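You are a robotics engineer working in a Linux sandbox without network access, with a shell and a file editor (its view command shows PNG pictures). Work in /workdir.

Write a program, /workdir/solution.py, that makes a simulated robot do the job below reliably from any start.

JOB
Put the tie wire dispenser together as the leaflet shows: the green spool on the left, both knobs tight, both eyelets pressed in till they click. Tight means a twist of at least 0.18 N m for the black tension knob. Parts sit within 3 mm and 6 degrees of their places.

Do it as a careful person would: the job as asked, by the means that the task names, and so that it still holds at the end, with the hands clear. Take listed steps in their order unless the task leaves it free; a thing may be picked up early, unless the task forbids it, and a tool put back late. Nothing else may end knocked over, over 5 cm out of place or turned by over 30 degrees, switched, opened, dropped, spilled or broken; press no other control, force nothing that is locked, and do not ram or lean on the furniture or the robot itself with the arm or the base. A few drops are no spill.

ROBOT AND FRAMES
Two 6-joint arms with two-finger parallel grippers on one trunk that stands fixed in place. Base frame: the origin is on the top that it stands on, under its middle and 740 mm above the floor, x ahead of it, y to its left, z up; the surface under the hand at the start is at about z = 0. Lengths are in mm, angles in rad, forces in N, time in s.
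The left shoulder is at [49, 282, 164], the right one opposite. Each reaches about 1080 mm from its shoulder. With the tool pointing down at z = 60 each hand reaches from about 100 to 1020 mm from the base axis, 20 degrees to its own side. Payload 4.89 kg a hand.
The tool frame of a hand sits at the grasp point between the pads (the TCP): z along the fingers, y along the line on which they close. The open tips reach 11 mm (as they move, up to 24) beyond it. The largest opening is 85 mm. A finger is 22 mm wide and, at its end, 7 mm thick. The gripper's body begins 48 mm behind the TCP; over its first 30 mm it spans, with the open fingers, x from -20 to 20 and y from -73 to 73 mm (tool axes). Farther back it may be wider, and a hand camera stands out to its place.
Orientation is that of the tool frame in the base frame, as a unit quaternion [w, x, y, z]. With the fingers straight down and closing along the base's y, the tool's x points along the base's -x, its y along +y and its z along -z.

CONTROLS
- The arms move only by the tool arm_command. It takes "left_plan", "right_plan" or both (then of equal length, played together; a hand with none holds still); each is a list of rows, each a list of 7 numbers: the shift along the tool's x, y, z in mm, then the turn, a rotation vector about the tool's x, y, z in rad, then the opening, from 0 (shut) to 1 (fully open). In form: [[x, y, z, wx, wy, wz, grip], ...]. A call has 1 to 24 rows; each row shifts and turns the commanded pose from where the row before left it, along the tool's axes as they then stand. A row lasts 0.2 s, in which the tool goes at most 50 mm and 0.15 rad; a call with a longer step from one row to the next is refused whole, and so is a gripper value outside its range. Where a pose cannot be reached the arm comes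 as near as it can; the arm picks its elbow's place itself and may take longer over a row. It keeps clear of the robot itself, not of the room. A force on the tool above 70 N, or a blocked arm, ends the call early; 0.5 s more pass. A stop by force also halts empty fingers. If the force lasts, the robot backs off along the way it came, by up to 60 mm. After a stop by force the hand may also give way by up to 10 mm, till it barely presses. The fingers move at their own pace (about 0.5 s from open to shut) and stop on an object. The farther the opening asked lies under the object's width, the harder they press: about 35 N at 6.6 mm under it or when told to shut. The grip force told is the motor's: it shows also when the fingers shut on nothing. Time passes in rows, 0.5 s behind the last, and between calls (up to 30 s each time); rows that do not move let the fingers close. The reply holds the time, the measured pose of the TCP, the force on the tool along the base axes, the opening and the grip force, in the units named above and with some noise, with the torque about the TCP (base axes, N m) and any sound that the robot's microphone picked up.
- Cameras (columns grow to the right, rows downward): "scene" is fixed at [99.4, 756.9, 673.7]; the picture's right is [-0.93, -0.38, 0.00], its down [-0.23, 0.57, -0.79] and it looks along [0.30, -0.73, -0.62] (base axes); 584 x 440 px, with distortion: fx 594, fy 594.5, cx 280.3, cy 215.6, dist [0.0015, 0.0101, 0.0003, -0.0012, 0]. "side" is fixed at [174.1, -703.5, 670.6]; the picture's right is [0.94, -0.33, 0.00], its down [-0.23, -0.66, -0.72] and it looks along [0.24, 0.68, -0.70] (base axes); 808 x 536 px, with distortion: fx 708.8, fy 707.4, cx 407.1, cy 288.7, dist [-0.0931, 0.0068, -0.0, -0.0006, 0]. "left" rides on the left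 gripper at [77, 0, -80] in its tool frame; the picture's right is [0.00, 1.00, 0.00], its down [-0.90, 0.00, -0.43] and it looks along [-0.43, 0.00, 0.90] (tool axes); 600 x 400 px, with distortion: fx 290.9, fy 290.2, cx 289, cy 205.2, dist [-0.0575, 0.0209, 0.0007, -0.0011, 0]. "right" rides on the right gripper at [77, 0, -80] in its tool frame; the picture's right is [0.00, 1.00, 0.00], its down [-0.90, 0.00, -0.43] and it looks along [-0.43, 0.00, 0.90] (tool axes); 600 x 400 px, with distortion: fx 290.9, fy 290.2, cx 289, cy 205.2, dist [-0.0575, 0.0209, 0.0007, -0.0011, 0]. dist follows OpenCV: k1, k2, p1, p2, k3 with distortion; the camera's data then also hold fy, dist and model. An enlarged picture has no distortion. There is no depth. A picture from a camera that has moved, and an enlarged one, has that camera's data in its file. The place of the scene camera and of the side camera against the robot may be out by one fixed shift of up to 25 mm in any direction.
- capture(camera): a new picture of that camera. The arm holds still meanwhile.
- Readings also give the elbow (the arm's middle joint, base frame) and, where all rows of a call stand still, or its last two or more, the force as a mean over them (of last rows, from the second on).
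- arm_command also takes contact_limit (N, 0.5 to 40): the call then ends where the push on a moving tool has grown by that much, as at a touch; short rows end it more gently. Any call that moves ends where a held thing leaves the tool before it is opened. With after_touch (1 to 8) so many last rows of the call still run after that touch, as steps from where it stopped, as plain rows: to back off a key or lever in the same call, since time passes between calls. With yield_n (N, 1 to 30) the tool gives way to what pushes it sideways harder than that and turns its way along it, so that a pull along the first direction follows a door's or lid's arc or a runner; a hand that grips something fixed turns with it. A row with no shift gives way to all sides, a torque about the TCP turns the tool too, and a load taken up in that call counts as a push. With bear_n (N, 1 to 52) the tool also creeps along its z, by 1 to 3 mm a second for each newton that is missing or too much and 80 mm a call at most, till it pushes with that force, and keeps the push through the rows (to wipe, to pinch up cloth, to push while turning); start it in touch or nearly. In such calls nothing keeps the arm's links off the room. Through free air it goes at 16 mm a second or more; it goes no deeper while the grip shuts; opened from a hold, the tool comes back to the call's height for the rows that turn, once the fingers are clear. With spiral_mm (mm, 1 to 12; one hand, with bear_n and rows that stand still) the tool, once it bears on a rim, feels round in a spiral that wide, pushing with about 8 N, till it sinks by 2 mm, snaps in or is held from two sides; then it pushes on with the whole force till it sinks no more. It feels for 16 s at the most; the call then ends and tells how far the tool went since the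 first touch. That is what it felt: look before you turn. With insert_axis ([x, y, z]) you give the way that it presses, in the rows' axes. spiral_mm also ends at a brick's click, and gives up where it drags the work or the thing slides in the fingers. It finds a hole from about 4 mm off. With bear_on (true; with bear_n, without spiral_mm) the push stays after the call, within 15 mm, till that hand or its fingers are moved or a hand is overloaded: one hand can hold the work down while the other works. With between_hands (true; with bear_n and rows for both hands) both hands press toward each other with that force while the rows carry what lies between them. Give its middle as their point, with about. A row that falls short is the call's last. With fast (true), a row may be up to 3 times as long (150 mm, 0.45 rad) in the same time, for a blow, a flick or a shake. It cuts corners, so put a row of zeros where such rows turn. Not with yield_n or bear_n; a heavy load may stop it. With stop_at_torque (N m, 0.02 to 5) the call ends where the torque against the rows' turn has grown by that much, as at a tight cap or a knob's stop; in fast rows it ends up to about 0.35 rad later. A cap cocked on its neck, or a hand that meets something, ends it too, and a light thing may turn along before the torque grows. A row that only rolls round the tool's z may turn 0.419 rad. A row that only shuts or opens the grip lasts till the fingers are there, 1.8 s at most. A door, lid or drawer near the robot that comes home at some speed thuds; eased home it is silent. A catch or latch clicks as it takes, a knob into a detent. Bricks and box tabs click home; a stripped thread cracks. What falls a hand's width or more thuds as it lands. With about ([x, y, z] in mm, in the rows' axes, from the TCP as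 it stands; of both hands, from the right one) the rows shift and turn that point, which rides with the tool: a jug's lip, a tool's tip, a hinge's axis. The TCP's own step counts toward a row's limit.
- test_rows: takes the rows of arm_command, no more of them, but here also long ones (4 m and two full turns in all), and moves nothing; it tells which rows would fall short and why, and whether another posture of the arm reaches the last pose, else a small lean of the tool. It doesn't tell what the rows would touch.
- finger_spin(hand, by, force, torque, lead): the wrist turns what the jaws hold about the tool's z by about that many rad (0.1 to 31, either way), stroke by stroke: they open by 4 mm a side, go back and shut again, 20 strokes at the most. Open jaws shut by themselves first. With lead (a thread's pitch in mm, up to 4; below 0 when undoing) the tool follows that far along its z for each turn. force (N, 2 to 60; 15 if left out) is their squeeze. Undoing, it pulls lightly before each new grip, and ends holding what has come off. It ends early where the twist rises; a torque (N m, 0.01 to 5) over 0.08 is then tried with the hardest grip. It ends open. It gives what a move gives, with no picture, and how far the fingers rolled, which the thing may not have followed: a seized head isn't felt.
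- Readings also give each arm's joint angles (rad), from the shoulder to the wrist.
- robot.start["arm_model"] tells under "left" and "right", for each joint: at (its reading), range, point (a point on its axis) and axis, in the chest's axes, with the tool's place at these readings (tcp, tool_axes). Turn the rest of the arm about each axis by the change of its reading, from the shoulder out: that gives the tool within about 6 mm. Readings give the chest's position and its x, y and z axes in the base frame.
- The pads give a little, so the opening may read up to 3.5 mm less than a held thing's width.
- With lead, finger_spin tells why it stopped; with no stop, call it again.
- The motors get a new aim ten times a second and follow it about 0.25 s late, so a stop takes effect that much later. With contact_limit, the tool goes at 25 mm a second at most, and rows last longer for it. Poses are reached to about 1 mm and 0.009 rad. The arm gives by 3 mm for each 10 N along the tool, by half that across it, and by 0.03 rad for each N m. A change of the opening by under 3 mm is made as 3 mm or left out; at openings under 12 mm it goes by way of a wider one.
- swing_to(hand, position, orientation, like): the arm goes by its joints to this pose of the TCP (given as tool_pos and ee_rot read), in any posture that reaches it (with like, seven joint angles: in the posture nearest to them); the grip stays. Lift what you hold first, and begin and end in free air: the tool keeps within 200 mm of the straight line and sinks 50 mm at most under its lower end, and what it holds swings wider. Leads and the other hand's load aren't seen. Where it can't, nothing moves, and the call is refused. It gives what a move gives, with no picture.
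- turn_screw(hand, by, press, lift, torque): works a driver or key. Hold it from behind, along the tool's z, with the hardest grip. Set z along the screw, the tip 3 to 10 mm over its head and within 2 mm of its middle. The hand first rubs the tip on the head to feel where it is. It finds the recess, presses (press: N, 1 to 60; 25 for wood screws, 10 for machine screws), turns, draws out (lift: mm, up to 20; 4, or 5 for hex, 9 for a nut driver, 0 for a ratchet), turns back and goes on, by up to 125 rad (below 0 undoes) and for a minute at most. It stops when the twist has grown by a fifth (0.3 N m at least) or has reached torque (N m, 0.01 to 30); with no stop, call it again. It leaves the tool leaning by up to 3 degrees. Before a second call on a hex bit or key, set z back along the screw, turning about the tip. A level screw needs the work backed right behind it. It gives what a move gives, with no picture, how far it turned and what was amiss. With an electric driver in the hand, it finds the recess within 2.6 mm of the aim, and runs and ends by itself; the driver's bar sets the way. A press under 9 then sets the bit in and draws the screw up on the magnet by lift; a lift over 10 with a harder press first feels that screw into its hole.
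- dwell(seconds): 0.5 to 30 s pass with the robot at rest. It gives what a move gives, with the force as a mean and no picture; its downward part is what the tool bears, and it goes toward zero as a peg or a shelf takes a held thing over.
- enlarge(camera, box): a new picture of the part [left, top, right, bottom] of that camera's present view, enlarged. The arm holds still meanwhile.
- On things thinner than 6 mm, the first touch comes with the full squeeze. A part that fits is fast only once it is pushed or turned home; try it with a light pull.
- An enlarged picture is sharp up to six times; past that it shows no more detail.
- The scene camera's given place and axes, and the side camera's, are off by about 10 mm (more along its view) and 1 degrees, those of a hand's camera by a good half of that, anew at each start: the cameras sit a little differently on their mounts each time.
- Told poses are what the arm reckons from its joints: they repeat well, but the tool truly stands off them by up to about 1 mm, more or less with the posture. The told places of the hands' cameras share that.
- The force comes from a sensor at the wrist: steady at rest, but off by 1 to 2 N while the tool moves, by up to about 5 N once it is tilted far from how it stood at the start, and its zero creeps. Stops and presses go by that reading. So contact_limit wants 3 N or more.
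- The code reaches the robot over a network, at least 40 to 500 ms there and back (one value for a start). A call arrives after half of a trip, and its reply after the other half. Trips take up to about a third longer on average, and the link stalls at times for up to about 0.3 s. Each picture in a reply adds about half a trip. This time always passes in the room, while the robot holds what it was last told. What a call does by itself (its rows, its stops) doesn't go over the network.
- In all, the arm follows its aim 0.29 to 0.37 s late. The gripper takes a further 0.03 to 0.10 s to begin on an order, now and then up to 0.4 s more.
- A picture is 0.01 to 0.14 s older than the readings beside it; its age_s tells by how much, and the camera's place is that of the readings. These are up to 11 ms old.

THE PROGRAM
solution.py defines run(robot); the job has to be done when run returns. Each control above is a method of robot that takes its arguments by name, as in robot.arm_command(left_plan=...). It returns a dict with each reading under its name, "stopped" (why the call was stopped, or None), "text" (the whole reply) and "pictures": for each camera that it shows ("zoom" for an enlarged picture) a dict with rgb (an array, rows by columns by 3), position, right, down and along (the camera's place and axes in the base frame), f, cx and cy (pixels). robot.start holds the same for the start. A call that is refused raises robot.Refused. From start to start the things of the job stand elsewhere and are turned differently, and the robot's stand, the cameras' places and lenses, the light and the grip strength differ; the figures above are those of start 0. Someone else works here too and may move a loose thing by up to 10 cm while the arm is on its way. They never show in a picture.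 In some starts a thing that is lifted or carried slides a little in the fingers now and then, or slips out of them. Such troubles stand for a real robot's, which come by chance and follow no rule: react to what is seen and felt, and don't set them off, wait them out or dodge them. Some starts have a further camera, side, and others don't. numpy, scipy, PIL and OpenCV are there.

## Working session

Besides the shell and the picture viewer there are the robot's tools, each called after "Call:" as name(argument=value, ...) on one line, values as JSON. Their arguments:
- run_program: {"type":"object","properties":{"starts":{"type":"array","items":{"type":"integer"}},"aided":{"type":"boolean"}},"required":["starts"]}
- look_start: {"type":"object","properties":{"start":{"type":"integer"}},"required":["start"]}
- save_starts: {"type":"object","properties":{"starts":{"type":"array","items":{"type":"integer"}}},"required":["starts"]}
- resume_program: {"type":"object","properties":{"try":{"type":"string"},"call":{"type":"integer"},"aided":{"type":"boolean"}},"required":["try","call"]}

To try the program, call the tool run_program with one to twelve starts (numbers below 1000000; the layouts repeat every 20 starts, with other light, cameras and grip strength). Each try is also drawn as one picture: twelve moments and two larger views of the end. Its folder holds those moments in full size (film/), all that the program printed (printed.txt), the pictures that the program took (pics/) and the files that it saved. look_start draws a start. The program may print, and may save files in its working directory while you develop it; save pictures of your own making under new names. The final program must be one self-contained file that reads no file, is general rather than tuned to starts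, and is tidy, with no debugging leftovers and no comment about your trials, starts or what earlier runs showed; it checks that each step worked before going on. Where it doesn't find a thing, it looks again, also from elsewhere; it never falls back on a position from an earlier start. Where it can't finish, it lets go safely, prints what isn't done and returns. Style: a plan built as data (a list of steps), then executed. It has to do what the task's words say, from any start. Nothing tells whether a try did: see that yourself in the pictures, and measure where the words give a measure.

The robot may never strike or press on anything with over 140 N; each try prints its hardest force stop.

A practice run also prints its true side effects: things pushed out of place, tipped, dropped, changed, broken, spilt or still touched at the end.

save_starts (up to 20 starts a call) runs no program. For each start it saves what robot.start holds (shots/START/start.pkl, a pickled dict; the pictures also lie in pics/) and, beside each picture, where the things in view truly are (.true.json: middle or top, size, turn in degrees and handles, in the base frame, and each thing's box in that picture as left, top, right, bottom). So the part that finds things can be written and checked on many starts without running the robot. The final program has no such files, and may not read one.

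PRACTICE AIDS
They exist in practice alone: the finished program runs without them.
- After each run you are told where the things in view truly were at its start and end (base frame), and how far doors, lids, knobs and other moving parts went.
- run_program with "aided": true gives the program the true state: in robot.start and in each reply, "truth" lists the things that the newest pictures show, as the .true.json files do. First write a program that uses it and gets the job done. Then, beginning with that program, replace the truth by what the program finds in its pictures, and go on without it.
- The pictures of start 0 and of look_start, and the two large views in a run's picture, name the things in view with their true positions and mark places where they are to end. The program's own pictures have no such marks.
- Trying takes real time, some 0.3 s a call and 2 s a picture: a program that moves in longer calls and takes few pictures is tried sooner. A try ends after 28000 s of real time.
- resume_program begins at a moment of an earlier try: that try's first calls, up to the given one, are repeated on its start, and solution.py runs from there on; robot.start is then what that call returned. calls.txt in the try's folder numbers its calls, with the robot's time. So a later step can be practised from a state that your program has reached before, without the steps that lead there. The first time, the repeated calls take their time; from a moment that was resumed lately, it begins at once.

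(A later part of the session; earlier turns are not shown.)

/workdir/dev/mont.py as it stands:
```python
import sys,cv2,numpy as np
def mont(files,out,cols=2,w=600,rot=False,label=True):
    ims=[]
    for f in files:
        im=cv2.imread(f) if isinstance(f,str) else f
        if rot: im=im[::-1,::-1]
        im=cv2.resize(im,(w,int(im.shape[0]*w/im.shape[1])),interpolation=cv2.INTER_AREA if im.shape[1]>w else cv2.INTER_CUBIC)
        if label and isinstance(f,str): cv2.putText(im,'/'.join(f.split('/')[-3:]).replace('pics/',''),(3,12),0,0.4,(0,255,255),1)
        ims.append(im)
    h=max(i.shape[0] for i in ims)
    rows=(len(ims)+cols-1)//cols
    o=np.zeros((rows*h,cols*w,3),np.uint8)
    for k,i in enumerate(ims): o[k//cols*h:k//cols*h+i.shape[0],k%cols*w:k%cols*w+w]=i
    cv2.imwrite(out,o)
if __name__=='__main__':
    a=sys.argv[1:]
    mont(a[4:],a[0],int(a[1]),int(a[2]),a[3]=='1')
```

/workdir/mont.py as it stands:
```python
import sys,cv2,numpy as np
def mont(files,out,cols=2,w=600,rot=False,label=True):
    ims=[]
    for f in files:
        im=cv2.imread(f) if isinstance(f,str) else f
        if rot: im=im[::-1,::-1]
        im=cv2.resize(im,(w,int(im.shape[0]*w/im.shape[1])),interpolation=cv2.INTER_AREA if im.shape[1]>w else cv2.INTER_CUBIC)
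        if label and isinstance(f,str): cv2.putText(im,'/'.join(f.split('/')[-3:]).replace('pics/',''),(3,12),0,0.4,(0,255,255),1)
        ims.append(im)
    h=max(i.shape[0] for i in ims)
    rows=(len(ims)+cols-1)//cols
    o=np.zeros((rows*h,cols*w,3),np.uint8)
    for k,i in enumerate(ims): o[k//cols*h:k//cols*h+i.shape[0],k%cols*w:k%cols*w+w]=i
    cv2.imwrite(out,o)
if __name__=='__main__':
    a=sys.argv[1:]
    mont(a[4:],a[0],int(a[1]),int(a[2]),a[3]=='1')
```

```bash
cd /workdir; cat src/30_vision.py src/35_finding.py
```

```text
# ---------------------------------------------------------------------------
# Pictures: edges, colours, and fitting shapes to them
# ---------------------------------------------------------------------------
class View:
    """An enlarged picture of a hand's camera.

    mount corrects the camera's told place, tones are taken against the reference,
    and screens are things known to stand in the way.
    """

    def __init__(self, picture, mount=Pose(), reference=(0, 0, 0), screens=()):
        u, _, vt = np.linalg.svd(np.array([picture[axis] for axis in ("right", "down", "along")]).T)
        self.told = Pose(picture["position"], u @ vt)
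        self.camera = self.told @ mount
        self.f, self.middle = picture["f"], np.array([picture["cx"], picture["cy"]])
        self.size = np.array(picture["rgb"].shape[1::-1])
        self.screens = list(screens)
        level = np.log(cv2.GaussianBlur(picture["rgb"].astype(np.float32), (0, 0), 0.9) + 18)
        light = level.mean(2)
        hue = cv2.GaussianBlur(level - light[..., None], (0, 0), 0.9)
        self.tones = np.dstack([light, 1.6 * (hue[..., 0] - hue[..., 1]), 2.4 * hue[..., 2]])
        self.tones -= np.float32(reference)
        self.edge_maps = lru_cache(4)(self.edge_maps)

    def project(self, points):
        x = self.camera.local(points)
        return self.f * x[..., :2] / np.maximum(x[..., 2:], 1) + self.middle

    def on_level(self, pixels, z):
        """Where the rays through the pixels meet the level z."""
        x = (np.asarray(pixels, float) - self.middle) / self.f
        ray = np.concatenate([x, np.ones_like(x[..., :1])], -1) @ self.camera.R.T
        return self.camera.p + ray * (z - self.camera.p[2]) / np.minimum(ray[..., 2:], -0.05)

    def shows(self, pixels, margin=4):
        return ((pixels > margin) & (pixels < self.size - 1 - margin)).all(-1)

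    def grain(self, point):
        """The size of a pixel at that point."""
        return max(self.camera.local(point)[2], 1) / self.f

    def sample(self, image, pixels):
        pixels = pixels.astype(np.float32)
        return cv2.remap(image, pixels[..., 0], pixels[..., 1], cv2.INTER_LINEAR, borderMode=cv2.BORDER_REPLICATE)

    def outline(self, thing):
        """A thing's visible edge points, with their pixels and their normals in the picture."""
        points, tangents = thing.edges(self.camera.p, self.screens)
        pixels = self.project(points)
        along = self.project(points + 0.1 * tangents) - pixels
        shown = self.shows(pixels) & (norm(along) > 0.03 / self.grain(thing.pose.p))
        return points[shown], pixels[shown], unit(along[shown])[:, ::-1] * [1, -1]

    def trace(self, pixels, normals, reach):
        """Offset and strength of the likeliest edge within reach pixels along each normal."""
        steps = np.arange(-reach - 2, reach + 3)
        track = pixels[:, None] + steps[:, None] * normals[:, None]
        across = normals[:, None, ::-1] * [1, -1]
        profile = np.mean([self.sample(self.tones, track + s * across) for s in (-1.5, 0, 1.5)], axis=0)
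        slope = norm(profile[:, 2:] - profile[:, :-2]) / 2
        before, here, after = slope[:, :-2], slope[:, 1:-1], slope[:, 2:]
        offset = steps[2:-2] + 0.5 * (before - after) / np.minimum(before - 2 * here + after, -1e-9)
        peak = (here >= before) & (here > after) & (here > 0.012)
        merit = peak * np.sqrt(np.minimum(here, 0.15)) * np.exp(-0.5 * (offset / (0.6 * reach)) ** 2)
        best = np.arange(len(pixels)), merit.argmax(1)
        return offset[best], here[best] * (merit[best] > 0)

    def misfit(self, thing, reach):
        """Edge points, their gaps (mm) to the picture's edges, the gaps' gradients, and weights."""
        points, pixels, normals = self.outline(thing)
        if len(points) == 0:
            return points, np.zeros(0), points, np.zeros(0)
        grain = self.grain(points.mean(0))
        offset, strength = self.trace(pixels, normals, int(np.clip(reach / grain, 2, 40)))
        x = self.camera.local(points)
        gradient = np.column_stack([normals, -np.sum(normals * x[:, :2], 1) / x[:, 2]])
        gradient *= grain * self.f / x[:, 2:]
        return points, np.where(strength > 0, offset * grain, 0), gradient, np.minimum(strength / 0.05, 1)

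    def match(self, thing):
        """The share, 0 to 1, of a thing's outline that the picture bears out, give or take a millimetre."""
        tolerance = max(0.4, 0.9 * self.grain(thing.pose.p))
        thing = fit(thing, [self], (4 * tolerance,), (1, 1) + (FIXED,) * 4, self.camera.R)
        points, gap, _, weight = self.misfit(thing, 2 * tolerance)
        return np.sum(np.sqrt(weight) * np.exp(-0.5 * (gap / tolerance) ** 2)) / max(len(points), 30)

    def edge_maps(self, shrink):
        """For eight directions, how near each pixel of the shrunk picture lies to such an edge."""
        tones = cv2.resize(self.tones, None, fx=1 / shrink, fy=1 / shrink, interpolation=cv2.INTER_AREA)
        gx, gy = (cv2.Sobel(tones, cv2.CV_32F, dx, 1 - dx) / 8 for dx in (1, 0))
        xx, xy, yy = (gx * gx).sum(2), (gx * gy).sum(2), (gy * gy).sum(2)
        bearing, strength = 0.5 * np.arctan2(2 * xy, xx - yy), np.sqrt(xx + yy)
        grid = np.dstack(np.meshgrid(*map(np.arange, strength.shape[::-1])))
        normal = np.dstack([np.cos(bearing), np.sin(bearing)])
        crest = (strength >= self.sample(strength, grid + normal)) & (strength >= self.sample(strength, grid - normal))
        value = crest * np.clip((strength - 0.008) / 0.04, 0, 1)
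        maps = [cv2.dilate((value * np.cos(bearing - k * np.pi / 8) ** 16).astype(np.float32), CROSS) for k in range(8)]
        return np.array([cv2.GaussianBlur(m, (0, 0), 0.8) for m in maps])


CROSS = cv2.getStructuringElement(cv2.MORPH_CROSS, (3, 3))
FREE, FIXED = 0.0, 1e4
LEVER = 30.0        # mm that a turn of one radian counts as


def robust_step(jacobian, gap, weight, scale, stiffness, strain):
    """A least-squares step that discounts outliers and is drawn toward undoing the strain."""
    step = np.zeros(len(stiffness))
    for _ in range(6):
        w = weight / (1 + ((gap - jacobian @ step) / scale) ** 2)
        step = np.linalg.solve(jacobian.T @ (jacobian * w[:, None]) + np.diag(stiffness + 0.03),
                               jacobian.T @ (w * gap) - stiffness * strain)
    return step


def fit(thing, views, reaches, stiffness=(FREE,) * 6, axes=np.eye(3)):
    """Moves a thing till its outline lies on the pictures' edges, looking within each reach (mm) in turn.

    stiffness ties it to where it was: along, then about, the given axes.
    Several pictures may disagree a little: each is given an offset of its own.
    """
    start, offsets = thing.pose, np.zeros((len(views), 2))
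    stiffness = np.concatenate([stiffness, np.full(offsets.size, 4.0 if len(views) > 1 else FIXED)])
    for reach in reaches:
        pose = thing.pose
        found = [view.misfit(thing.moved(pose.shifted(view.camera.R[:, :2] @ offset)), reach)
                 for view, offset in zip(views, offsets)]
        points, gap, weight = (np.concatenate([f[i] for f in found]) for i in (0, 1, 3))
        gradient = np.concatenate([f[2] @ view.camera.R.T for f, view in zip(found, views)])
        jacobian = np.hstack([gradient @ axes, np.cross(points - pose.p, gradient) @ axes / LEVER,
                              block_diag(*[f[2][:, :2] for f in found])])
        strain = np.concatenate([(pose.p - start.p) @ axes, rotvec(pose.R @ start.R.T) @ axes * LEVER, *offsets])
        step = robust_step(jacobian, gap, weight, max(0.15, reach / 4), stiffness, strain)
        thing = thing.moved(Pose(pose.p + axes @ step[:3], rot(axes @ step[3:6] / LEVER) @ pose.R))
        offsets += step[6:].reshape(-1, 2)
    return thing


def sweep(view, guesses, span, cell, keep):
    """Slides each guess across the picture by up to span (mm), in cells of that size; gives the best few."""
    grain = view.grain(guesses[0].pose.p)
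    shrink = max(1.0, round(2 * cell / grain) / 2)
    cells = int(span / grain / shrink) + 1
    maps = np.pad(view.edge_maps(shrink), [(0, 0), (cells, cells), (cells, cells)])
    windows = np.lib.stride_tricks.sliding_window_view(maps, (2 * cells + 1,) * 2, axis=(1, 2))
    results = []
    for guess in guesses:
        _, pixels, normals = view.outline(guess)
        if len(pixels) < 20:
            continue
        u, v = np.minimum((pixels + 0.5) / shrink, np.array(windows.shape[2:0:-1]) - 1).astype(int).T
        direction = np.round(np.arctan2(normals[:, 1], normals[:, 0]) * 8 / np.pi).astype(int) % 8
        votes = windows[direction, v, u].mean(0)
        row, column = np.unravel_index(votes.argmax(), votes.shape)
        shift = (np.array([column, row]) - cells) * shrink * view.grain(guess.pose.p)
        results.append((votes.max(), guess.moved(guess.pose.shifted(view.camera.R[:, :2] @ shift))))
    return [thing for _, thing in sorted(results, key=lambda r: -r[0])[:keep]]


def triangulate(guess, views, span, cell):
    """Moves a guess to where the rays meet along which it best fits each picture."""
    normal, moment = np.eye(3) / 200, guess.pose.p / 200
    for view in views:
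        for seen in sweep(view, [guess], span, cell, 1):
            ray = unit(seen.pose.p - view.camera.p)
            across = np.eye(3) - np.outer(ray, ray)
            normal, moment = normal + across, moment + across @ seen.pose.p
    return guess.moved(Pose(np.linalg.solve(normal, moment), guess.pose.R))


def calibrate(foot, views):
    """Fits the foot's place and the camera's mount together; gives both."""
    sightings = []
    for view in views:
        guesses = [foot.moved(Pose(foot.pose.p + view.camera.z * depth, rot(UP * yaw) @ foot.pose.R))
                   for depth in np.linspace(-18, 18, 7) for yaw in (-0.035, 0, 0.035)]
        fits = [fit(guess, [view], (2.5, 2, 1.5, 1.5, 1, 1), (0, 0, 0, 2, 2, 0))
                for guess in sweep(view, guesses, 25, 1.0, 3)]
        sightings.append(view.camera.inverse() @ max(fits or [foot], key=view.match).pose)
    mount, strain = Pose(), np.zeros(10)
    lever = np.array([1, 1, 1, 80, 1, 1, 1, 200, 200, 200])
    stiffness = np.array([0, 0, 0.3, 0] + [0.03] * 6)
    for turn, scale in enumerate((20, 4, 1, 0.5, 0.4, 0.3, 0.25, 0.2, 0.15, 0.15)):
        rows = []
        for view, sighting in zip(views, sightings):
            view.camera = view.told @ mount
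            seen = view.camera @ sighting if turn < 3 else foot.pose
            points, gap, local, weight = view.misfit(foot.moved(seen), min(4 * scale, 1.5))
            gradient = local @ view.camera.R.T
            gap = gap + np.sum(gradient * (points - foot.pose.world(seen.local(points))), 1)
            rows.append(np.column_stack([gap, weight, gradient, np.cross(points - foot.pose.p, gradient)[:, 2],
                                         -local, np.cross(local, view.camera.local(points))]))
        rows = np.concatenate(rows)
        step = robust_step(rows[:, 2:] / lever, rows[:, 0], rows[:, 1], scale, stiffness, strain)
        strain += step
        step = step / lever
        foot = foot.moved(Pose(foot.pose.p + step[:3], rot(UP * step[3]) @ foot.pose.R))
        mount = mount @ Pose(step[4:7], rot(step[7:]))
    for view in views:
        view.camera = view.told @ mount
    return foot, mount


# ---------------------------------------------------------------------------
# Finding things in pictures
# ---------------------------------------------------------------------------
# Ranges of lightness, red over green, and blue, against the wood of the board.
COLOURS = {
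    "cork": [(-1.6, 0.15, -0.7), (0.2, 0.48, -0.15)],
    "blue": [(-2.0, -1.6, 0.72), (0.6, -0.4, 2.4)],
    "green": [(-2.0, -2.2, 0.2), (0.3, -0.62, 1.1)],
    "black": [(-2.4, -0.42, -0.08), (-0.33, 0.06, 0.62)],
    "white": [(-0.75, -0.42, -0.03), (1.2, 0.02, 0.6)],
    "grey": [(-1.6, -0.48, 0.12), (1.0, -0.06, 0.7)],
    "cloth": [(-1.6, 0.42, -1.1), (0.4, 1.2, -0.3)],
}
CELL = 1.5
GRID = np.dstack(np.meshgrid(np.arange(40, 720, CELL), np.arange(-800, 800, CELL), [22.0])).astype(np.float32)
GOOD_MATCH = 0.6


def coloured(tones, colour):
    low, high = COLOURS[colour]
    return ((tones >= low) & (tones <= high)).all(-1)


def from_above(view):
    """The picture's tones laid out on GRID, and where it shows any."""
    pixels = view.project(GRID)
    return view.sample(view.tones, pixels), view.shows(pixels)


def patches(mask, least_area):
    """The smallest rectangle (middle, sides, yaw) around each large patch of a mask on GRID."""
    mask = cv2.morphologyEx(mask.astype(np.uint8), cv2.MORPH_OPEN, np.ones((7, 7)))
    for contour in cv2.findContours(mask, cv2.RETR_EXTERNAL, cv2.CHAIN_APPROX_SIMPLE)[0]:
        if cv2.contourArea(contour) * CELL ** 2 > least_area:
            middle, sides, degrees = cv2.minAreaRect(GRID[contour[:, 0, 1], contour[:, 0, 0], :2])
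            yield middle, np.array(sides), np.radians(degrees)


def find_foot(view):
    """The foot, roughly, as a red oblong of its size; None if the picture shows none."""
    tones, shown = from_above(view)
    redness = tones[..., 1] + 0.4 * tones[..., 2]
    guesses = []
    for level in np.median(redness[shown]) + np.arange(0.2, 0.7, 0.1):
        for middle, sides, yaw in patches(shown & (redness > level), 15000):
            if norm(np.sort(sides) - [130, 190]) < 35:
                yaw += np.pi / 2 * (sides[0] > sides[1])
                guesses += [Thing(FOOT, Pose([*middle, BOARD_TOP], rot(UP * (yaw + half)))) for half in (0, np.pi)]
    fits = [fit(foot, [view], (5, 4, 3, 2), (0, 0, 0.3, FIXED, FIXED, 0)) for foot in guesses]
    return max((foot for foot in fits if view.match(foot) > 0.4), key=view.match, default=None)


def find_leaflet(views, board):
    """The leaflet on its stand behind the board, as a solid to keep clear of; failing that, all the room there."""
    guesses = [Thing(SHEET, board.pose @ Pose([170, y, -BOARD_TOP], rot(UP * yaw) @ rot(Y_AXIS * SHEET_LEAN)))
               for y in range(-180, 181, 30) for yaw in (-0.06, -0.03, 0, 0.03, 0.06)]
    fits = [fit(sheet, views, (8, 6, 4, 3), (0, 0, 1, FIXED, 1, 0))
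            for view in views for sheet in sweep(view, guesses, 20, 3, 3)]
    sheet = max(fits, key=lambda sheet: mean_match(sheet, views), default=None)
    if sheet and mean_match(sheet, views) > 0.7:
        return Thing(LEAFLET, sheet.pose)
    return Thing(BEHIND_BOARD, guesses[len(guesses) // 2].pose)


def wood_tone(view, foot):
    """The board's tone in this picture, against which colours are judged."""
    spots = np.array([(x, y, 0) for x in range(-150, 131, 20) for y in range(-410, 411, 20) if abs(y) > 110])
    pixels = view.project(foot.pose.world(spots))
    return np.median(view.sample(view.tones, pixels[view.shows(pixels)][None])[0], axis=0)


def find_heaps(view, foot):
    """Boxes around the heaps of cloth that the picture shows."""
    tones, shown = from_above(view)
    shown &= foot.shape.distance(foot.pose.local(GRID)) > 30
    return [Thing(Shape(boxes=[(-x, x, -y, y, 0, 45), (25 - x, x - 25, 25 - y, y - 25, 0, 130)], spacing=20),
                  Pose([*middle, 0], rot(UP * yaw)))
            for middle, sides, yaw in patches(shown & coloured(tones, "cloth"), 8000) for x, y in [sides / 2]]


def near_edges(things, view, width):
    """Where on GRID the things' edges show."""
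    mask = np.zeros(GRID.shape[:2], np.uint8)
    for thing in things:
        points, tangents = thing.edges(view.camera.p)
        ends = [(view.on_level(view.project(points + s * tangents), GRID[0, 0, 2]) - GRID[0, 0])[:, :2] / CELL
                for s in (-8, 8)]
        cv2.polylines(mask, list(np.round(np.stack(ends, 1)).astype(np.int32)), False, 1, int(width / CELL))
    return mask > 0


def round_leads(kind, view, board):
    """Places where a patch of a round part's colour and size shows, each with its merit."""
    tones, shown = from_above(view)
    levels = np.clip((tones - np.median(tones[shown], axis=0)) * 60 + 128, 0, 255).astype(np.uint8)
    contrast = (levels.astype(np.float32) - cv2.medianBlur(levels, 2 * int(1.3 * kind.width) + 1)) / 60
    mask = coloured(tones, kind.colour)
    if kind.colour == "white":
        mask &= contrast[..., 0] > 0.12
    elif kind.colour == "black":
        mask &= contrast[..., 0] < -0.2
    elif kind.colour == "cork":
        mask &= (board.shape.distance(board.pose.local(GRID + [0, 0, 2])) > 2.1)
    elif kind.shape is SPOOL:
        mask |= coloured(tones, "grey") & (norm(contrast) > 0.17)
    inner, outer = (cv2.blur((mask & shown).astype(np.float32), (int(k * kind.width / CELL) | 1,) * 2)
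                    for k in (0.8, 2.0))
    merit = cv2.GaussianBlur(inner - 1.5 * outer, (0, 0), 2)
    peaks = (merit > 0.12) & (merit == cv2.dilate(merit, np.ones((int(1.2 * kind.width / CELL) | 1,) * 2)))
    return [(m, part_at(kind, Pose(p))) for m, p in zip(merit[peaks], GRID[peaks])]


def bar_leads(view, fixtures):
    """Places and bearings of long straight edges beside something grey, each with its merit."""
    tones, shown = from_above(view)
    unknown = cv2.erode(shown.astype(np.uint8), np.ones((5, 5))).astype(bool) & ~near_edges(fixtures, view, 7)
    grey = cv2.dilate(coloured(tones, "grey").astype(np.uint8), np.ones((5, 5))) > 0
    leads = []
    for channel in (0, 2):
        levels = np.clip(tones[..., channel] * 130 + 140, 0, 255).astype(np.uint8)
        segments = cv2.createLineSegmentDetector().detect(levels)[0]
        for a, b in [] if segments is None else segments.reshape(-1, 2, 2):
            if 40 < norm(b - a) * CELL < 190:
                column, row = np.clip(line(a, b, 2)[0], 0, np.array(grey.shape[::-1]) - 1).astype(int).T
                share = np.mean((unknown & grey)[row, column])
                if share > 0.6:
                    axes = rot(UP * np.arctan2(a[0] - b[0], b[1] - a[1]))
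                    leads.append((share * norm(b - a) * CELL / 170,
                                  part_at(BRIDGE, Pose(GRID[row, column].mean(0), axes))))
    return leads


def attitudes(lead, view):
    """The ways in which a part might lie where a lead shows."""
    kind, pixel = lead.kind, view.project(lead.pose.p)
    if kind is BRIDGE:
        bearing = np.arctan2(-lead.pose.R[0, 1], lead.pose.R[1, 1])
        rolls = [0, 180] + [s * r for s in (-1, 1) for r in (25, 45, 57, 68, 80, 92, 110)]
        return [lead.moved(Pose(view.on_level(pixel, 20 + 45 * max(np.cos(roll), 0)),
                                rot(UP * (bearing + yaw)) @ rot(X_AXIS * pitch) @ rot(Y_AXIS * roll)))
                for roll in np.radians(rolls) for pitch in (-0.14, 0, 0.14) for yaw in (-0.03, 0, 0.03)]
    count = 110 if kind.reversible else 220
    z = np.linspace(1, 0 if kind.reversible else -1, count)
    bearing = np.arange(count) * np.pi * (3 - 5 ** 0.5)
    axes = np.column_stack([np.sqrt(1 - z * z) * np.cos(bearing), np.sqrt(1 - z * z) * np.sin(bearing), z])
    return [lead.moved(Pose(lead.pose.p, turn_onto(UP, axis))) for axis in axes]


def colour_agrees(part, view):
    """Whether enough of the part's surface shows to tell that it has its colour."""
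    kind, eye = part.kind, view.camera.p
    if kind is BRIDGE:
        skin = [line([x, -80, z], [x, 80, z], 5)[0] for x, z in ((11, 0), (-11, 0), (8, 4), (-8, -4))]
    elif kind.shape is SPOOL:
        skin = [circle(0, 0, z, 26.4, 36)[0] for z in (-12, 0, 12)]
    else:
        skin = [circle(0, 0, s * kind.height / 2, 0.38 * kind.width, 24)[0] for s in (-1, 1)]
        skin += [circle(0, 0, 0, kind.width / 2, 24)[0]]
    points = part.pose.world(np.concatenate(skin))
    for screen, grow in [(part, -0.15)] + [(screen, 1.0) for screen in view.screens]:
        points = points[~screen.hides(points, eye, grow)]
    pixels = view.project(points)
    pixels = pixels[view.shows(pixels)]
    if len(pixels) < 8 or kind.shape is SPOOL and abs(part.pose.z @ unit(eye - part.pose.p)) > 0.982:
        return False
    tones = view.sample(view.tones, pixels[None])[0]
    if kind is BARE_SPOOL:
        return np.mean(coloured(tones, GREEN_SPOOL.colour)) < 0.05
    return np.mean(coloured(tones, kind.colour)) > 0.35


def mean_match(thing, views):
    return np.mean([view.match(thing) for view in views])


def fineness(kind):
    """The size of a sweep's cells for this kind, and the reaches of the fit that follows."""
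    cell = 1.6 if kind is BRIDGE else kind.shape.radius / 22
    return cell, np.array([3, 2, 1.5, 1, 1, 0.7, 0.7]) * np.clip(cell, 0.7, 1.3)


def recognise(guesses, views, span):
    """The part as it best fits the views, starting from the guesses; None if they don't bear it out.

    A part that may as well be standing upright is taken to be so.
    """
    kind = guesses[0].kind
    cell, reaches = fineness(kind)
    sightings = [fit(guess, [view], reaches[:5]) for view in views for guess in sweep(view, guesses, span, cell, 7)]
    fits = [fit(triangulate(sighting, views, 15, cell), views, reaches[1:]) for sighting in sightings]
    if not fits:
        return None
    best = max(fits, key=lambda part: mean_match(part, views))
    if kind.reversible and best.pose.z[2] < 0:
        best = best.moved(best.pose @ Pose(R=rot(X_AXIS * np.pi)))
    if best.pose.z[2] > 0.94:
        level = turn_onto(best.pose.z, UP) @ best.pose.R
        top = best.pose.world([0, 0, kind.height / 2])
        upright = fit(best.moved(Pose(top - UP * kind.height / 2, level)), views, reaches, (0, 0, 0, FIXED, FIXED, 0))
        if mean_match(upright, views) > mean_match(best, views) - (0.09 if len(views) == 1 else 0.03):
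            best = upright
    matches = [view.match(best) for view in views]
    if min(matches) > GOOD_MATCH - 0.08 and np.mean(matches) > GOOD_MATCH:
        return best if any(colour_agrees(best, view) for view in views) else None
    return None


def refit(thing, view, span, stiffness, axes=np.eye(3)):
    """A thing whose place is known to within span, as it best fits the view."""
    cell, reaches = fineness(thing.kind or BRIDGE)
    starts = [thing]
    for seen in sweep(view, [thing], span, min(cell, 0.8), 1):
        ray, free = seen.pose.p - view.camera.p, 1 / (np.array(stiffness[:3]) + 0.3)
        weights = axes @ np.diag(1 / free) @ axes.T
        starts.append(thing.moved(seen.pose.shifted(ray * ((thing.pose.p - seen.pose.p) @ weights @ ray) / (ray @ weights @ ray))))
    return max((fit(start, [view], reaches[1:], stiffness, axes) for start in starts), key=view.match)


def fit_held(part, view):
    """A part in the fingers, which may have slid or swung between them; None if the view doesn't bear it out."""
    tool, pivot = view.tool, Pose(view.tool.world([0, 0, 15]), view.tool.R)
    guesses = [part.moved(pivot @ Pose(R=rot(Y_AXIS * swing)) @ pivot.inverse() @ part.pose)
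               for swing in (0, -0.1, 0.1, -0.25, 0.25, -0.45, 0.45)]
    fits = [refit(guess, view, 8, (0.3, 1, 0.5, 10, 0.5, 10), tool.R) for guess in guesses]
    best = max(fits, key=lambda seen: view.match(seen) - 0.25 * seen.pose.gap(part.pose)[1])
    return best if view.match(best) > 0.45 else None


def come_to_rest(part, supports, eye):
    """The part moved along the line of sight onto what bears it, if that takes no more than 3 mm."""
    gap = min(support.distance(part.points).min() for support in supports) - 0.2
    ray = part.pose.p - eye
    return part.moved(part.pose.shifted(ray * gap / -ray[2])) if abs(gap) < 3 else part
```

```bash
cd /workdir; cat dev/hook.py dev/lim.py dev/base.py dev/p1.py; ls dev runs; ls runs/013_start11 | head -20
```

```text
# ======== development hook ========
import pickle as _pk, time as _tm, traceback as _tb, os as _os, io as _io, builtins as _bi
np.set_printoptions(precision=1,suppress=True,linewidth=220)
_G=globals(); _S={'n':0,'call':0,'t':0,'depth':0,'truth':[],'f':None,'ind':0}
def _log(*a):
    if _S['f'] is None: _S['f']=open('log.txt','w')
    _bi.print('%6.1f'%_S['t'],' '*_S['ind'],*a,file=_S['f'],flush=True)
def print(*a): _log('PRINT',*a); _bi.print('%.0f'%_S['t'],*a)
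def _d(x):
    if isinstance(x,Pose): return '%s z%s'%(x.p,np.array2string(x.z,precision=3))
    if isinstance(x,Thing): return '<%s %s>'%(x.kind.name if x.kind else 'thing',_d(x.pose))
    if isinstance(x,Hand): return x.name
    if isinstance(x,Seat): return '<seat %s %+d>'%(x.kind.name,x.pose.p[1])
    if isinstance(x,Kind): return x.name
    if isinstance(x,Grip): return '<%s tau %.0f held %s>'%(x.face,np.degrees(x.tilt),_d(x.held))
    if isinstance(x,Goal): return 'OTHER' if x is OTHER_HAND else 'ELSEWHERE' if x is ELSEWHERE else '<goal %s>'%x.poses[0].p
    if isinstance(x,Pick): return '<pick %s %s open %.0f %s cost %.1f>'%(x.hand.name,_d(x.grip),x.opening,_d(x.goal),x.cost)
    if isinstance(x,Placing): return '<placing %s drop %.0f>'%(x.pose.p,x.drop)
    if isinstance(x,View): return 'view'
    if isinstance(x,(list,tuple)): return '[%s]'%', '.join(map(_d,x)) if len(x)<4 else '[%d]'%len(x)
    if isinstance(x,float): return '%.2f'%x
    return str(x)[:60]
class _P(_pk.Pickler):
    def persistent_id(s,o):
        if isinstance(o,Kind): return ('K',KINDS.index(o))
        if isinstance(o,Shape):
            for i,k in enumerate(KINDS):
                if o is k.shape: return ('S',i)
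            for n in ('FOOT','BOARD','HAND'):
                if o is _G[n]: return ('G',n)
            return ('N',o.rods.tolist(),o.boxes.reshape(-1,6).tolist(),o.spacing)
        if isinstance(o,View):
            p=dict(o.picture); p['rgb']=cv2.imencode('.png',p['rgb'])[1]
            return ('V',p,(o.mount.p,o.mount.R),o.reference,o.screens,getattr(o,'tool',None))
        if isinstance(o,Thing): return ('T',o.shape,o.pose,o.kind)
        if isinstance(o,Pose): return ('P',o.p.tolist(),o.R.tolist())
_vi=View.__init__
def _init(s,picture,mount=Pose(),reference=(0,0,0),screens=()):
    _vi(s,picture,mount,reference,screens); s.picture,s.mount,s.reference=picture,mount,reference
View.__init__=_init
def _draw(v,things,text):
    im=(255*(v.picture['rgb'][...,::-1]/255.)**.7).astype(np.uint8).copy()
    for t,c in things:
        for u in v.outline(t)[1]: cv2.circle(im,tuple((u*16).astype(int)),18,c,-1,cv2.LINE_AA,4)
    cv2.putText(im,text,(4,24),0,.7,(0,255,255),2); return im
def _true(t):
    if not t.kind: return ''
    c=t.middle; L=[x for x in _S['truth'] if t.kind.name.split()[-1] in x['name'] and 'centre' in x]
    if not L: return ''
    x=min(L,key=lambda x:norm(np.array(x['centre'])-c)); return 'err %s tilt %.0f/%s'%(c-x['centre'],np.degrees(angle(t.pose.z,UP)),x.get('tilt'))
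def _vision(name):
    f=_G[name]
    def g(*a,**k):
        _S['depth']+=1; t0=_tm.process_time()
        try: r=f(*a,**k)
        finally: _S['depth']-=1
        if _S['depth']==0:
            _S['n']+=1; n=_S['n']; views=a[1] if isinstance(a[1],list) else [a[1]]; g0=a[0][0] if isinstance(a[0],list) else a[0]
            t=r[0] if isinstance(r,tuple) else r
            _log('#%03d'%n,name,_d(g0),'->',_d(t),*(['m',' '.join('%.2f'%v.match(t) for v in views),_true(t)] if t else []),_d(r[1]) if isinstance(r,tuple) else '','%.1fs'%(_tm.process_time()-t0))
            b=_io.BytesIO(); _P(b).dump((name,a,k,r,_S['truth'])); open('v%03d.pkl'%n,'wb').write(b.getvalue())
            cv2.imwrite('v%03d.jpg'%n,_draw(views[-1],[(t,(0,255,0))] if t else [(g0,(0,0,255))],'%d %s %s'%(n,name,g0.kind.name if g0.kind else '')))
        return r
    _G[name]=g
for _n in ('recognise','refit','fit_held','calibrate'): _vision(_n)
def _trace(cls,name):
    f=getattr(cls,name)
    def g(s,*a,**k):
        _log('>',name,*map(_d,a)); _S['ind']+=1
        try: r=f(s,*a,**k)
        except Exception as e: _log('!',type(e).__name__,e); raise
        finally: _S['ind']-=1
        if r is not None: _log('<',name,_d(r))
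        return r
    setattr(cls,name,g)
for _c in (Bench,Fitter):
    for _n,_f in list(vars(_c).items()):
        if callable(_f) and _n not in ('__init__','other','mounted','things','space','look','missing','go_to','park','seat_goal','free_spots','staging_goals','as_held','follow_leads','look_closely'): _trace(_c,_n)
class _Robot:
    def __init__(s,r): s._r=r; s.start=r.start; s.Refused=r.Refused
    def __getattr__(s,n):
        f=getattr(s._r,n)
        def g(**k):
            _S['call']+=1
            try: r=f(**k)
            except s.Refused as e: _log('c%d'%_S['call'],n,'REFUSED',e); raise
            _S['t']=r.get('time',_S['t']); _S['truth']=r.get('truth') or _S['truth']
            h='left' if 'left_plan' in k or k.get('hand')=='left' else 'right'; o={a:b for a,b in k.items() if 'plan' not in a}
            if n=='test_rows':
                if 'short' in r['text']: _log('c%d'%_S['call'],r['text'][:200])
            elif n!='enlarge':
                _log('c%d'%_S['call'],h[0].upper(),len(k.get(h+'_plan',[])) or n,o or '',np.array(r[h+'_tool_pos']),'F',np.array(r[h+'_ft_force']),'Tz %.3f'%r[h+'_ft_torque'][2],'w',r[h+'_grip_width'],'g',r[h+'_grip_force'],'j6 %.2f'%r[h+'_joint angles'][-1],r.get('heard') or '',r.get('stopped') or '',
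                     r['text'].split('\n')[0][:300] if n!='arm_command' or 'spiral_mm' in k else '')
            if _S['t']>_LIMIT: raise SystemExit
            return r
        return g
_LIMIT=2500; _run=run
def run(robot):
    try: _run(_Robot(robot))
    except SystemExit: print('dev time limit')
    except Exception: _log(_tb.format_exc()); _bi.print(_tb.format_exc()[-900:])
_LIMIT=1300
import pickle,sys,glob,time
sys.path.insert(0,'dev')
from mont import mont
for f in sorted(glob.glob('src/*.py')): exec(compile(open(f).read(),f,'exec'))
np.set_printoptions(precision=2,suppress=True,linewidth=200)
_vi=View.__init__
def _init(s,picture,*a,**k): _vi(s,picture,*a,**k); s.rgb=picture['rgb']
View.__init__=_init
def draw(v,things,text=''):
    im=(255*(v.rgb[...,::-1]/255.)**.7).astype(np.uint8).copy()
    for t in things:
        for u in v.outline(t)[1]: cv2.circle(im,tuple((u*16).astype(int)),22,(0,255,0),-1,cv2.LINE_AA,4)
    cv2.putText(im,text,(4,24),0,.8,(0,255,255),2)
    return im
def runs(): return sorted(glob.glob('runs/*_start*/truth.pkl'))
def load(f): return pickle.load(open(f.replace('truth','log'),'rb')),pickle.load(open(f,'rb'))
CAL=pickle.load(open('dev/cal.pkl','rb'))
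def kind_of(t):
    n=t['name']
    for k,K in (('green',GREEN_SPOOL),('bare',BARE_SPOOL),('pad',PAD),('collar',COLLAR),('knob',KNOB),('eyelet',EYELET),('bridge',BRIDGE)):
        if k in n: return K
def mkview(f,l):
    c=CAL[f,l['hand']]; v=View(l['pic'],Pose(c[2],c[3]),REF.get((f,l['hand']),(0,0,0))); v.screens=[Thing(fingers(round(l['w'])),v.told@CAMERA.inverse())]; v.foot=Thing(FOOT,Pose(c[0],c[1])); return v
def directions(n,low):
    i=np.arange(n); z=1-(1-low)*i/(n-1); a=i*2.39996; r=np.sqrt(1-z*z); return np.stack([r*np.cos(a),r*np.sin(a),z],1)
REF={}
for _f in runs():
    _L,_T=load(_f)
    for _l in _L:
        if _l['tag']=='wide' and (_f,_l['hand']) in CAL: _w=mkview(_f,_l); REF[_f,_l['hand']]=wood_tone(_w,_w.foot)
exec(open('dev/base.py').read())
import json
class R: pass
def truth(s):
    th={}
    for f in sorted(glob.glob(f'shots/{s}/pics/*.true.json')):
        for t in json.load(open(f))['things']: th[t['name'],tuple(t['centre'])]=t
    return list(th.values())
def setpose(h,P):
    q=h.arm.joints(P,.1); r=h.readings; n=h.name
    h.aim=P; r[n+'_tool_pos']=P.p; r[n+'_ee_rot']=np.roll(Rotation.from_matrix(P.R).as_quat(),1); r[n+'_joint angles']=np.insert(q*[1,1,1,1,1,-h.arm.side],2,0)
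def world(s,rng):
    robot=R(); robot.start=pickle.load(open(f'shots/{s}/start.pkl','rb')); b=Fitter(robot); T=truth(s)
    B=[t['centre'] for t in T if 'board' in t['name']]; F=np.array(B[0])+[10,0,0] if B else np.array([t['centre'] for t in T if 'leaflet' in t['name']][0])*[1,0,0]-[262,0,0]; b.foot=Thing(FOOT,Pose([F[0],F[1],14])); b.board=Thing(BOARD,b.foot.pose)
    for h in b.hands: h.foot=b.foot; setpose(h,h.aside)
    lf=[t for t in T if 'leaflet' in t['name']][0]
    b.clutter=[Thing(LEAFLET,Pose([lf['centre'][0]-96.5,lf['centre'][1],0],rot(UP*np.radians(lf['yaw']+90))@rot(Y_AXIS*SHEET_LEAN))),
       Thing(Shape(boxes=[(-109,109,-127,127,0,45),(-84,84,-102,102,0,130)],spacing=20),Pose([F[0]-21,F[1]+580,0]))]
    sup=[b.table,b.board]
    for t in T:
        K=kind_of(t)
        if not K: continue
        c=np.array(t['centre'],float); tl=np.radians(t['tilt']%180); best=None
        if K is BRIDGE: cands=[Pose(c,rot(UP*np.radians(t['yaw']+90))@rot(X_AXIS*p)@rot(Y_AXIS*sg*tl)) for sg in(1,-1) for p in (np.arange(-.16,.17,.04) if tl else [0])]; cands=[P@Pose([0,0,25]) for P in cands]
        else: cands=[Pose(c,rot(UP*a)@rot(Y_AXIS*tl))@Pose([0,0,{KNOB:2.5,EYELET:3.5}.get(K,0)]) for a in YAWS+rng.uniform(0,.26)]; rng.shuffle(cands)
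        g=lambda P:min(x.distance(K.shape.points@P.R.T+P.p).min() for x in sup)
        P=max(cands,key=lambda P:round(min(g(P),0)*2))
        if g(P)>-4 or K is BRIDGE: P=P.shifted(UP*(.2-g(P)))
        p=part_at(K,P); b.loose.append(p)
    return b
def go(b,h,goal,tag):
    t0=time.time(); r=next(b.space(h).routes(h.pose,goal,max(h.width,30),h.load),None)
    if r is None: print('      NO ROUTE',tag)
    setpose(h,goal); return len(r or [])
if __name__=='__main__':
  rng=np.random.default_rng(0)
  for s in map(int,sys.argv[1:]):
    b=world(s,rng); tt=time.time(); rows=0
    for st in build_plan():
        if st.action not in (Fitter.slide_on,Fitter.set_in,Fitter.start_thread): continue
        seat=st.seat; goal=b.seat_goal(seat); t0=time.time()
        part=next((p for p in b.loose if p.kind is seat.kind),None)
        if part is None: print(s,st.name,'absent'); b.filled.append(seat); continue
        for rep in range(3):
            h=b.hands[int(part.pose.p[1]<0)]; setpose(b.other(h),b.other(h).aside); views=[]; h.readings[h.name+'_grip_width']=85
            for i in range(2):
                P=plan_look(b.space(h,part),h.pose,part,195+part.kind.shape.radius,views)
                if P is None: print(s,st.name,'NO LOOK'); break
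                rows+=go(b,h,P,'look'); v=R(); v.camera=P@CAMERA; views.append(v)
            try: pk=b.plan_fetch(part,seat,goal,h)
            except Mishap as e: print(s,st.name,'FAIL',part.pose.p,part.pose.z,round(time.time()-t0,1)); b.loose.remove(part); break
            h2=pk.hand; setpose(b.other(h2),b.other(h2).aside); tool=pk.grip.tool(pk.part.pose); g=pk.grip
            h2.readings[h2.name+'_grip_width']=pk.opening; rows+=go(b,h2,tool.shifted(-tool.z*APPROACH),'pre'); b.loose.remove(part)
            h2.kind,h2.grip=part.kind,g; h2.readings[h2.name+'_grip_width']=g.width; setpose(h2,tool.shifted(UP*40))
            way='direct' if pk.goal is goal else 'pass' if pk.goal is OTHER_HAND else 'ELSEWHERE' if pk.goal is ELSEWHERE else 'stage'
            if pk.goal is OTHER_HAND:
                tk=passing_grip(g); o=b.other(h2); m=plan_passing(b.space(h2,alone=True),b.space(o,alone=True),g,tk)
                if m is None: print('NO MEETING'); break
                rows+=go(b,h2,g.tool(m.pose),'give'); T=tk.tool(m.pose); rows+=go(b,o,T.shifted(-T.z*APPROACH),'take'); way+=' %s st %.0f %.0f'%(m.pose.p,g.held.inverse().p[1],tk.held.inverse().p[1])
                setpose(o,T); h2.grip=None; setpose(h2,h2.pose.shifted(-h2.pose.z*80)); o.kind,o.grip=BRIDGE,tk; o.readings[o.name+'_grip_width']=22; rows+=go(b,h2,h2.aside,'away'); h2=o
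            G=goal if pk.goal is OTHER_HAND else b.as_held(h2) if pk.goal is ELSEWHERE else pk.goal; pl=plan_placing(b.space(h2),h2.grip,G)
            if pl is None: print(s,st.name,'NO PLACING'); h2.grip=None; break
            T=h2.grip.tool(pl.pose); rows+=go(b,h2,T.shifted(UP*(G.entry+16)),'carry'); h2.grip=None
            if pk.cost>1.5 or way!='direct' or time.time()-t0>4: print(s,st.name[:17].ljust(17),part.pose.p.round(),'tilt %d'%np.degrees(angle(part.pose.z,UP)),h2.name[0] if h2 is not h else '',g.face if part.kind is BRIDGE else '','tau %d lean %d'%(np.degrees(g.tilt),np.degrees(angle(tool.z,-UP))),'gc %.1f play %d cost %.1f drop %d'%(g.cost,pk.opening-g.width,pk.cost,pl.drop),way,'%.1fs'%(time.time()-t0))
            setpose(h2,T.shifted(UP*(G.entry+45)))
            if G is goal: break
            part=part_at(part.kind,pl.pose); b.loose.insert(0,part)
        b.filled.append(seat)
    print(s,'rows',rows,'cpu',round(time.time()-tt))
dev:
base.py
c1.py
c2.py
c3.py
c4.py
c5.py
c6.py
c7.py
c8.py
c9.py
cal.pkl
cal.py
cal0.pkl
cal1.pkl
cal2.py
e1.py
e2.py
e3.py
e4.py
e5.py
e6.py
e7.py
fits.pkl
hook.py
k1.py
lib0.py
lim.py
mont.py
p1.py
r1.py
r2.py
r3.py
r4.py
reach.pkl
reachF.pkl
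show.py
t.py
v0.py
w1.py

runs:
002_start0
003_start0
004_start0
005_start0
006_start0
007_start3
008_start20
008_start22
008_start27
008_start29
008_start31
008_start34
009_start10
009_start19
009_start3
009_start6
010_start0
010_start3
011_start1
011_start19
011_start3
012_start3
013_start0
013_start1
013_start11
013_start19
013_start2
013_start7
calls.txt
film
film.png
log.txt
pics
printed.txt
solution.py
v001.jpg
v001.pkl
v002.jpg
v002.pkl
v003.jpg
v003.pkl
v004.jpg
v004.pkl
v005.jpg
v005.pkl
v006.jpg
v006.pkl
v007.jpg
```

```bash
cd /workdir; grep -n -i "knob" runs/013_start11/log.txt | head -60
```

```text
50:  53.4    #012 recognise <tension knob [ 205.  -312.5   22. ] z[0. 0. 1.]> -> <tension knob [ 203.  -312.4   14.1] z[-0.523 -0.03   0.852]> m 0.79 err [ 2.3 -0.3  0.9] tilt 32/29  0.3s
51:  53.4    #013 recognise <tension knob [ 431.5 -534.5   22. ] z[0. 0. 1.]> -> None  0.3s
52:  53.4    #014 recognise <tension knob [ 514.  -318.5   22. ] z[0. 0. 1.]> -> <tension knob [ 526.  -317.6   19.7] z[0.899 0.278 0.338]> m 0.66 err [ 277.7 -136.3   -3.1] tilt 70/0  0.4s
1140:1100.8  > start_thread <seat tension knob +48>
1141:1100.8   > put_in <seat tension knob +48> -2.50 5
1142:1100.8    > fetch <seat tension knob +48>
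1143:1100.8     > inspect right <tension knob [ 203.  -312.4   14.1] z[-0.523 -0.03   0.852]>
1148:1109.4      #151 recognise <tension knob [ 203.  -312.4   14.1] z[0. 0. 1.]> -> <tension knob [ 201.7 -313.    11.9] z[-0.455 -0.023  0.89 ]> m 0.85 err [ 0.9 -1.  -1.4] tilt 27/29  0.3s
1151:1114.1      #152 recognise <tension knob [ 201.7 -313.    11.9] z[0. 0. 1.]> -> <tension knob [ 201.7 -313.1   13.3] z[-0.503 -0.045  0.863]> m 0.86 0.89 err [ 0.9 -1.   0.1] tilt 30/29  0.7s
1152:1114.1     < inspect <tension knob [ 201.7 -312.5   14. ] z[-0.503 -0.045  0.863]>
1153:1114.1     > pick_up <tension knob [ 201.7 -312.5   14. ] z[-0.503 -0.045  0.863]> <seat tension knob +48> <goal [402.   77.  111.9]> right
1154:1114.1      > plan_fetch <tension knob [ 201.7 -312.5   14. ] z[-0.503 -0.045  0.863]> <seat tension knob +48> <goal [402.   77.  111.9]> right
1156:1114.1      > grasp right <tension knob [ 201.7 -312.5   14. ] z[-0.503 -0.045  0.863]> <top tau 45 held [-8.5  0.  20.4] z[ 0.707  0.    -0.707]> 49.60 <tension knob [ 201.7 -312.5   14. ] z[-0.503 -0.045  0.863]>
1159:1120.7       #153 refit <tension knob [ 201.7 -312.5   14. ] z[-0.503 -0.045  0.863]> -> <tension knob [ 201.6 -312.6   14. ] z[-0.503 -0.045  0.863]> m 0.89 err [ 0.9 -0.5  0.8] tilt 30/29  0.0s
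1171:1131.0       #154 fit_held <tension knob [ 275.7 -212.    40.3] z[-0.001 -0.001  1.   ]> -> <tension knob [ 275.4 -212.1   39.9] z[-0.002 -0.001  1.   ]> m 0.95 err [ 0.4 -1.1  0.4] tilt 0/2  0.1s
1177:1135.9     > inspect right <tension knob [ 275.5 -211.5   24.9] z[-0.002 -0.002  1.   ]>
1180:1137.9      #155 recognise <tension knob [ 275.5 -211.5   24.9] z[0. 0. 1.]> -> <tension knob [ 276.1 -211.7   20.2] z[ 0. -0.  1.]> m 0.97 err [ 1.1 -0.7 -4.3] tilt 0/0  0.4s
1183:1141.3      #156 recognise <tension knob [ 276.1 -211.7   20.2] z[0. 0. 1.]> -> <tension knob [ 275.9 -211.4   24.7] z[ 0.033 -0.002  0.999]> m 0.94 0.83 err [ 0.9 -0.4  0.2] tilt 2/0  0.8s
1184:1141.3     < inspect <tension knob [ 275.7 -211.4   25. ] z[ 0.033 -0.002  0.999]>
1185:1141.3     > pick_up <tension knob [ 275.7 -211.4   25. ] z[ 0.033 -0.002  0.999]> <seat tension knob +48> <goal [402.   77.  111.9]> right
1186:1141.3      > plan_fetch <tension knob [ 275.7 -211.4   25. ] z[ 0.033 -0.002  0.999]> <seat tension knob +48> <goal [402.   77.  111.9]> right
1188:1141.3      > grasp right <tension knob [ 275.7 -211.4   25. ] z[ 0.033 -0.002  0.999]> <top tau 0 held [ 0.   0.  19.4] z[ 0.  0. -1.]> 49.60 <tension knob [ 275.7 -211.4   25. ] z[ 0.033 -0.002  0.999]>
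1191:1144.2       #157 refit <tension knob [ 275.7 -211.4   25. ] z[ 0.033 -0.002  0.999]> -> <tension knob [ 275.7 -211.6   25. ] z[ 0.033 -0.002  0.999]> m 0.89 err [ 0.6 -0.6  0.5] tilt 2/0  0.0s
1196:1150.0       ! Mishap the fingers missed the tension knob
1197:1150.0      ! Mishap the fingers missed the tension knob
1198:1150.0     ! Mishap the fingers missed the tension knob
1199:1150.0    ! Mishap the fingers missed the tension knob
1200:1150.0   ! Mishap the fingers missed the tension knob
1201:1150.0  PRINT left knob started: the fingers missed the tension knob
1206:1154.3  > start_thread <seat tension knob +48>
1207:1154.3   > put_in <seat tension knob +48> -2.50 5
1208:1154.3    > fetch <seat tension knob +48>
1209:1154.3     > inspect right <tension knob [ 275.7 -211.4   25. ] z[ 0.033 -0.002  0.999]>
1212:1156.1      #158 recognise <tension knob [ 275.7 -211.4   25. ] z[0. 0. 1.]> -> <tension knob [ 276.3 -211.9   23.5] z[ 0. -0.  1.]> m 0.88 err [ 1.3 -0.9 -1.1] tilt 0/0  0.4s
1215:1160.0      #159 recognise <tension knob [ 276.3 -211.9   23.5] z[0. 0. 1.]> -> <tension knob [ 276.1 -211.8   24.2] z[-0.  0.  1.]> m 0.87 0.76 err [ 1.1 -0.8 -0.4] tilt 0/0  0.8s
1216:1160.0     < inspect <tension knob [ 275.9 -211.4   24.7] z[-0.  0.  1.]>
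1217:1160.0     > pick_up <tension knob [ 275.9 -211.4   24.7] z[-0.  0.  1.]> <seat tension knob +48> <goal [402.   77.  111.9]> right
1218:1160.0      > plan_fetch <tension knob [ 275.9 -211.4   24.7] z[-0.  0.  1.]> <seat tension knob +48> <goal [402.   77.  111.9]> right
1220:1160.0      > grasp right <tension knob [ 275.9 -211.4   24.7] z[-0.  0.  1.]> <top tau 0 held [ 0.   0.  19.4] z[ 0.  0. -1.]> 49.60 <tension knob [ 275.9 -211.4   24.7] z[-0.  0.  1.]>
1223:1164.7       #160 refit <tension knob [ 275.9 -211.4   24.7] z[-0.  0.  1.]> -> <tension knob [ 275.6 -211.5   24.7] z[-0. -0.  1.]> m 0.89 err [ 0.6 -0.5  0.1] tilt 0/0  0.0s
1228:1170.3       ! Mishap the fingers missed the tension knob
1229:1170.3      ! Mishap the fingers missed the tension knob
1230:1170.3     ! Mishap the fingers missed the tension knob
1231:1170.3    ! Mishap the fingers missed the tension knob
1232:1170.3   ! Mishap the fingers missed the tension knob
1233:1170.3  PRINT left knob started: the fingers missed the tension knob
1238:1174.7  > start_thread <seat tension knob +48>
1239:1174.7   > put_in <seat tension knob +48> -2.50 5
1240:1174.7    > fetch <seat tension knob +48>
1241:1174.7     > inspect right <tension knob [ 275.9 -211.4   24.7] z[-0.  0.  1.]>
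1244:1176.5      #161 recognise <tension knob [ 275.9 -211.4   24.7] z[0. 0. 1.]> -> <tension knob [ 276.5 -211.6   23.1] z[ 0. -0.  1.]> m 0.88 err [ 1.5 -0.6 -1.5] tilt 0/0  0.4s
1247:1180.5      #162 recognise <tension knob [ 276.5 -211.6   23.1] z[0. 0. 1.]> -> <tension knob [ 276.  -211.5   24.7] z[-0.  0.  1.]> m 0.90 0.77 err [ 1.  -0.5  0.2] tilt 0/0  0.9s
1248:1180.5     < inspect <tension knob [ 276.  -211.5   24.7] z[-0.  0.  1.]>
1249:1180.5     > pick_up <tension knob [ 276.  -211.5   24.7] z[-0.  0.  1.]> <seat tension knob +48> <goal [402.   77.  111.9]> right
1250:1180.5      > plan_fetch <tension knob [ 276.  -211.5   24.7] z[-0.  0.  1.]> <seat tension knob +48> <goal [402.   77.  111.9]> right
1252:1180.5      > grasp right <tension knob [ 276.  -211.5   24.7] z[-0.  0.  1.]> <top tau 0 held [ 0.   0.  19.4] z[ 0.  0. -1.]> 49.60 <tension knob [ 276.  -211.5   24.7] z[-0.  0.  1.]>
1255:1185.0       #163 refit <tension knob [ 276.  -211.5   24.7] z[-0.  0.  1.]> -> <tension knob [ 275.8 -211.4   24.7] z[-0.  0.  1.]> m 0.89 err [ 0.8 -0.4  0.1] tilt 0/0  0.0s
1269:1198.9      #164 fit_held <tension knob [376.8  70.1 135.9] z[-0.001 -0.004  1.   ]> -> <tension knob [376.6  70.1 135.5] z[-0.016 -0.009  1.   ]> m 0.87 err [ 0.6 -0.9 -0.1] tilt 1/3  0.2s
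1272:1198.9    > measure_dispenser right <seat tension knob +48>
1282:1213.8   ! Mishap the knob's thread hasn't taken
```

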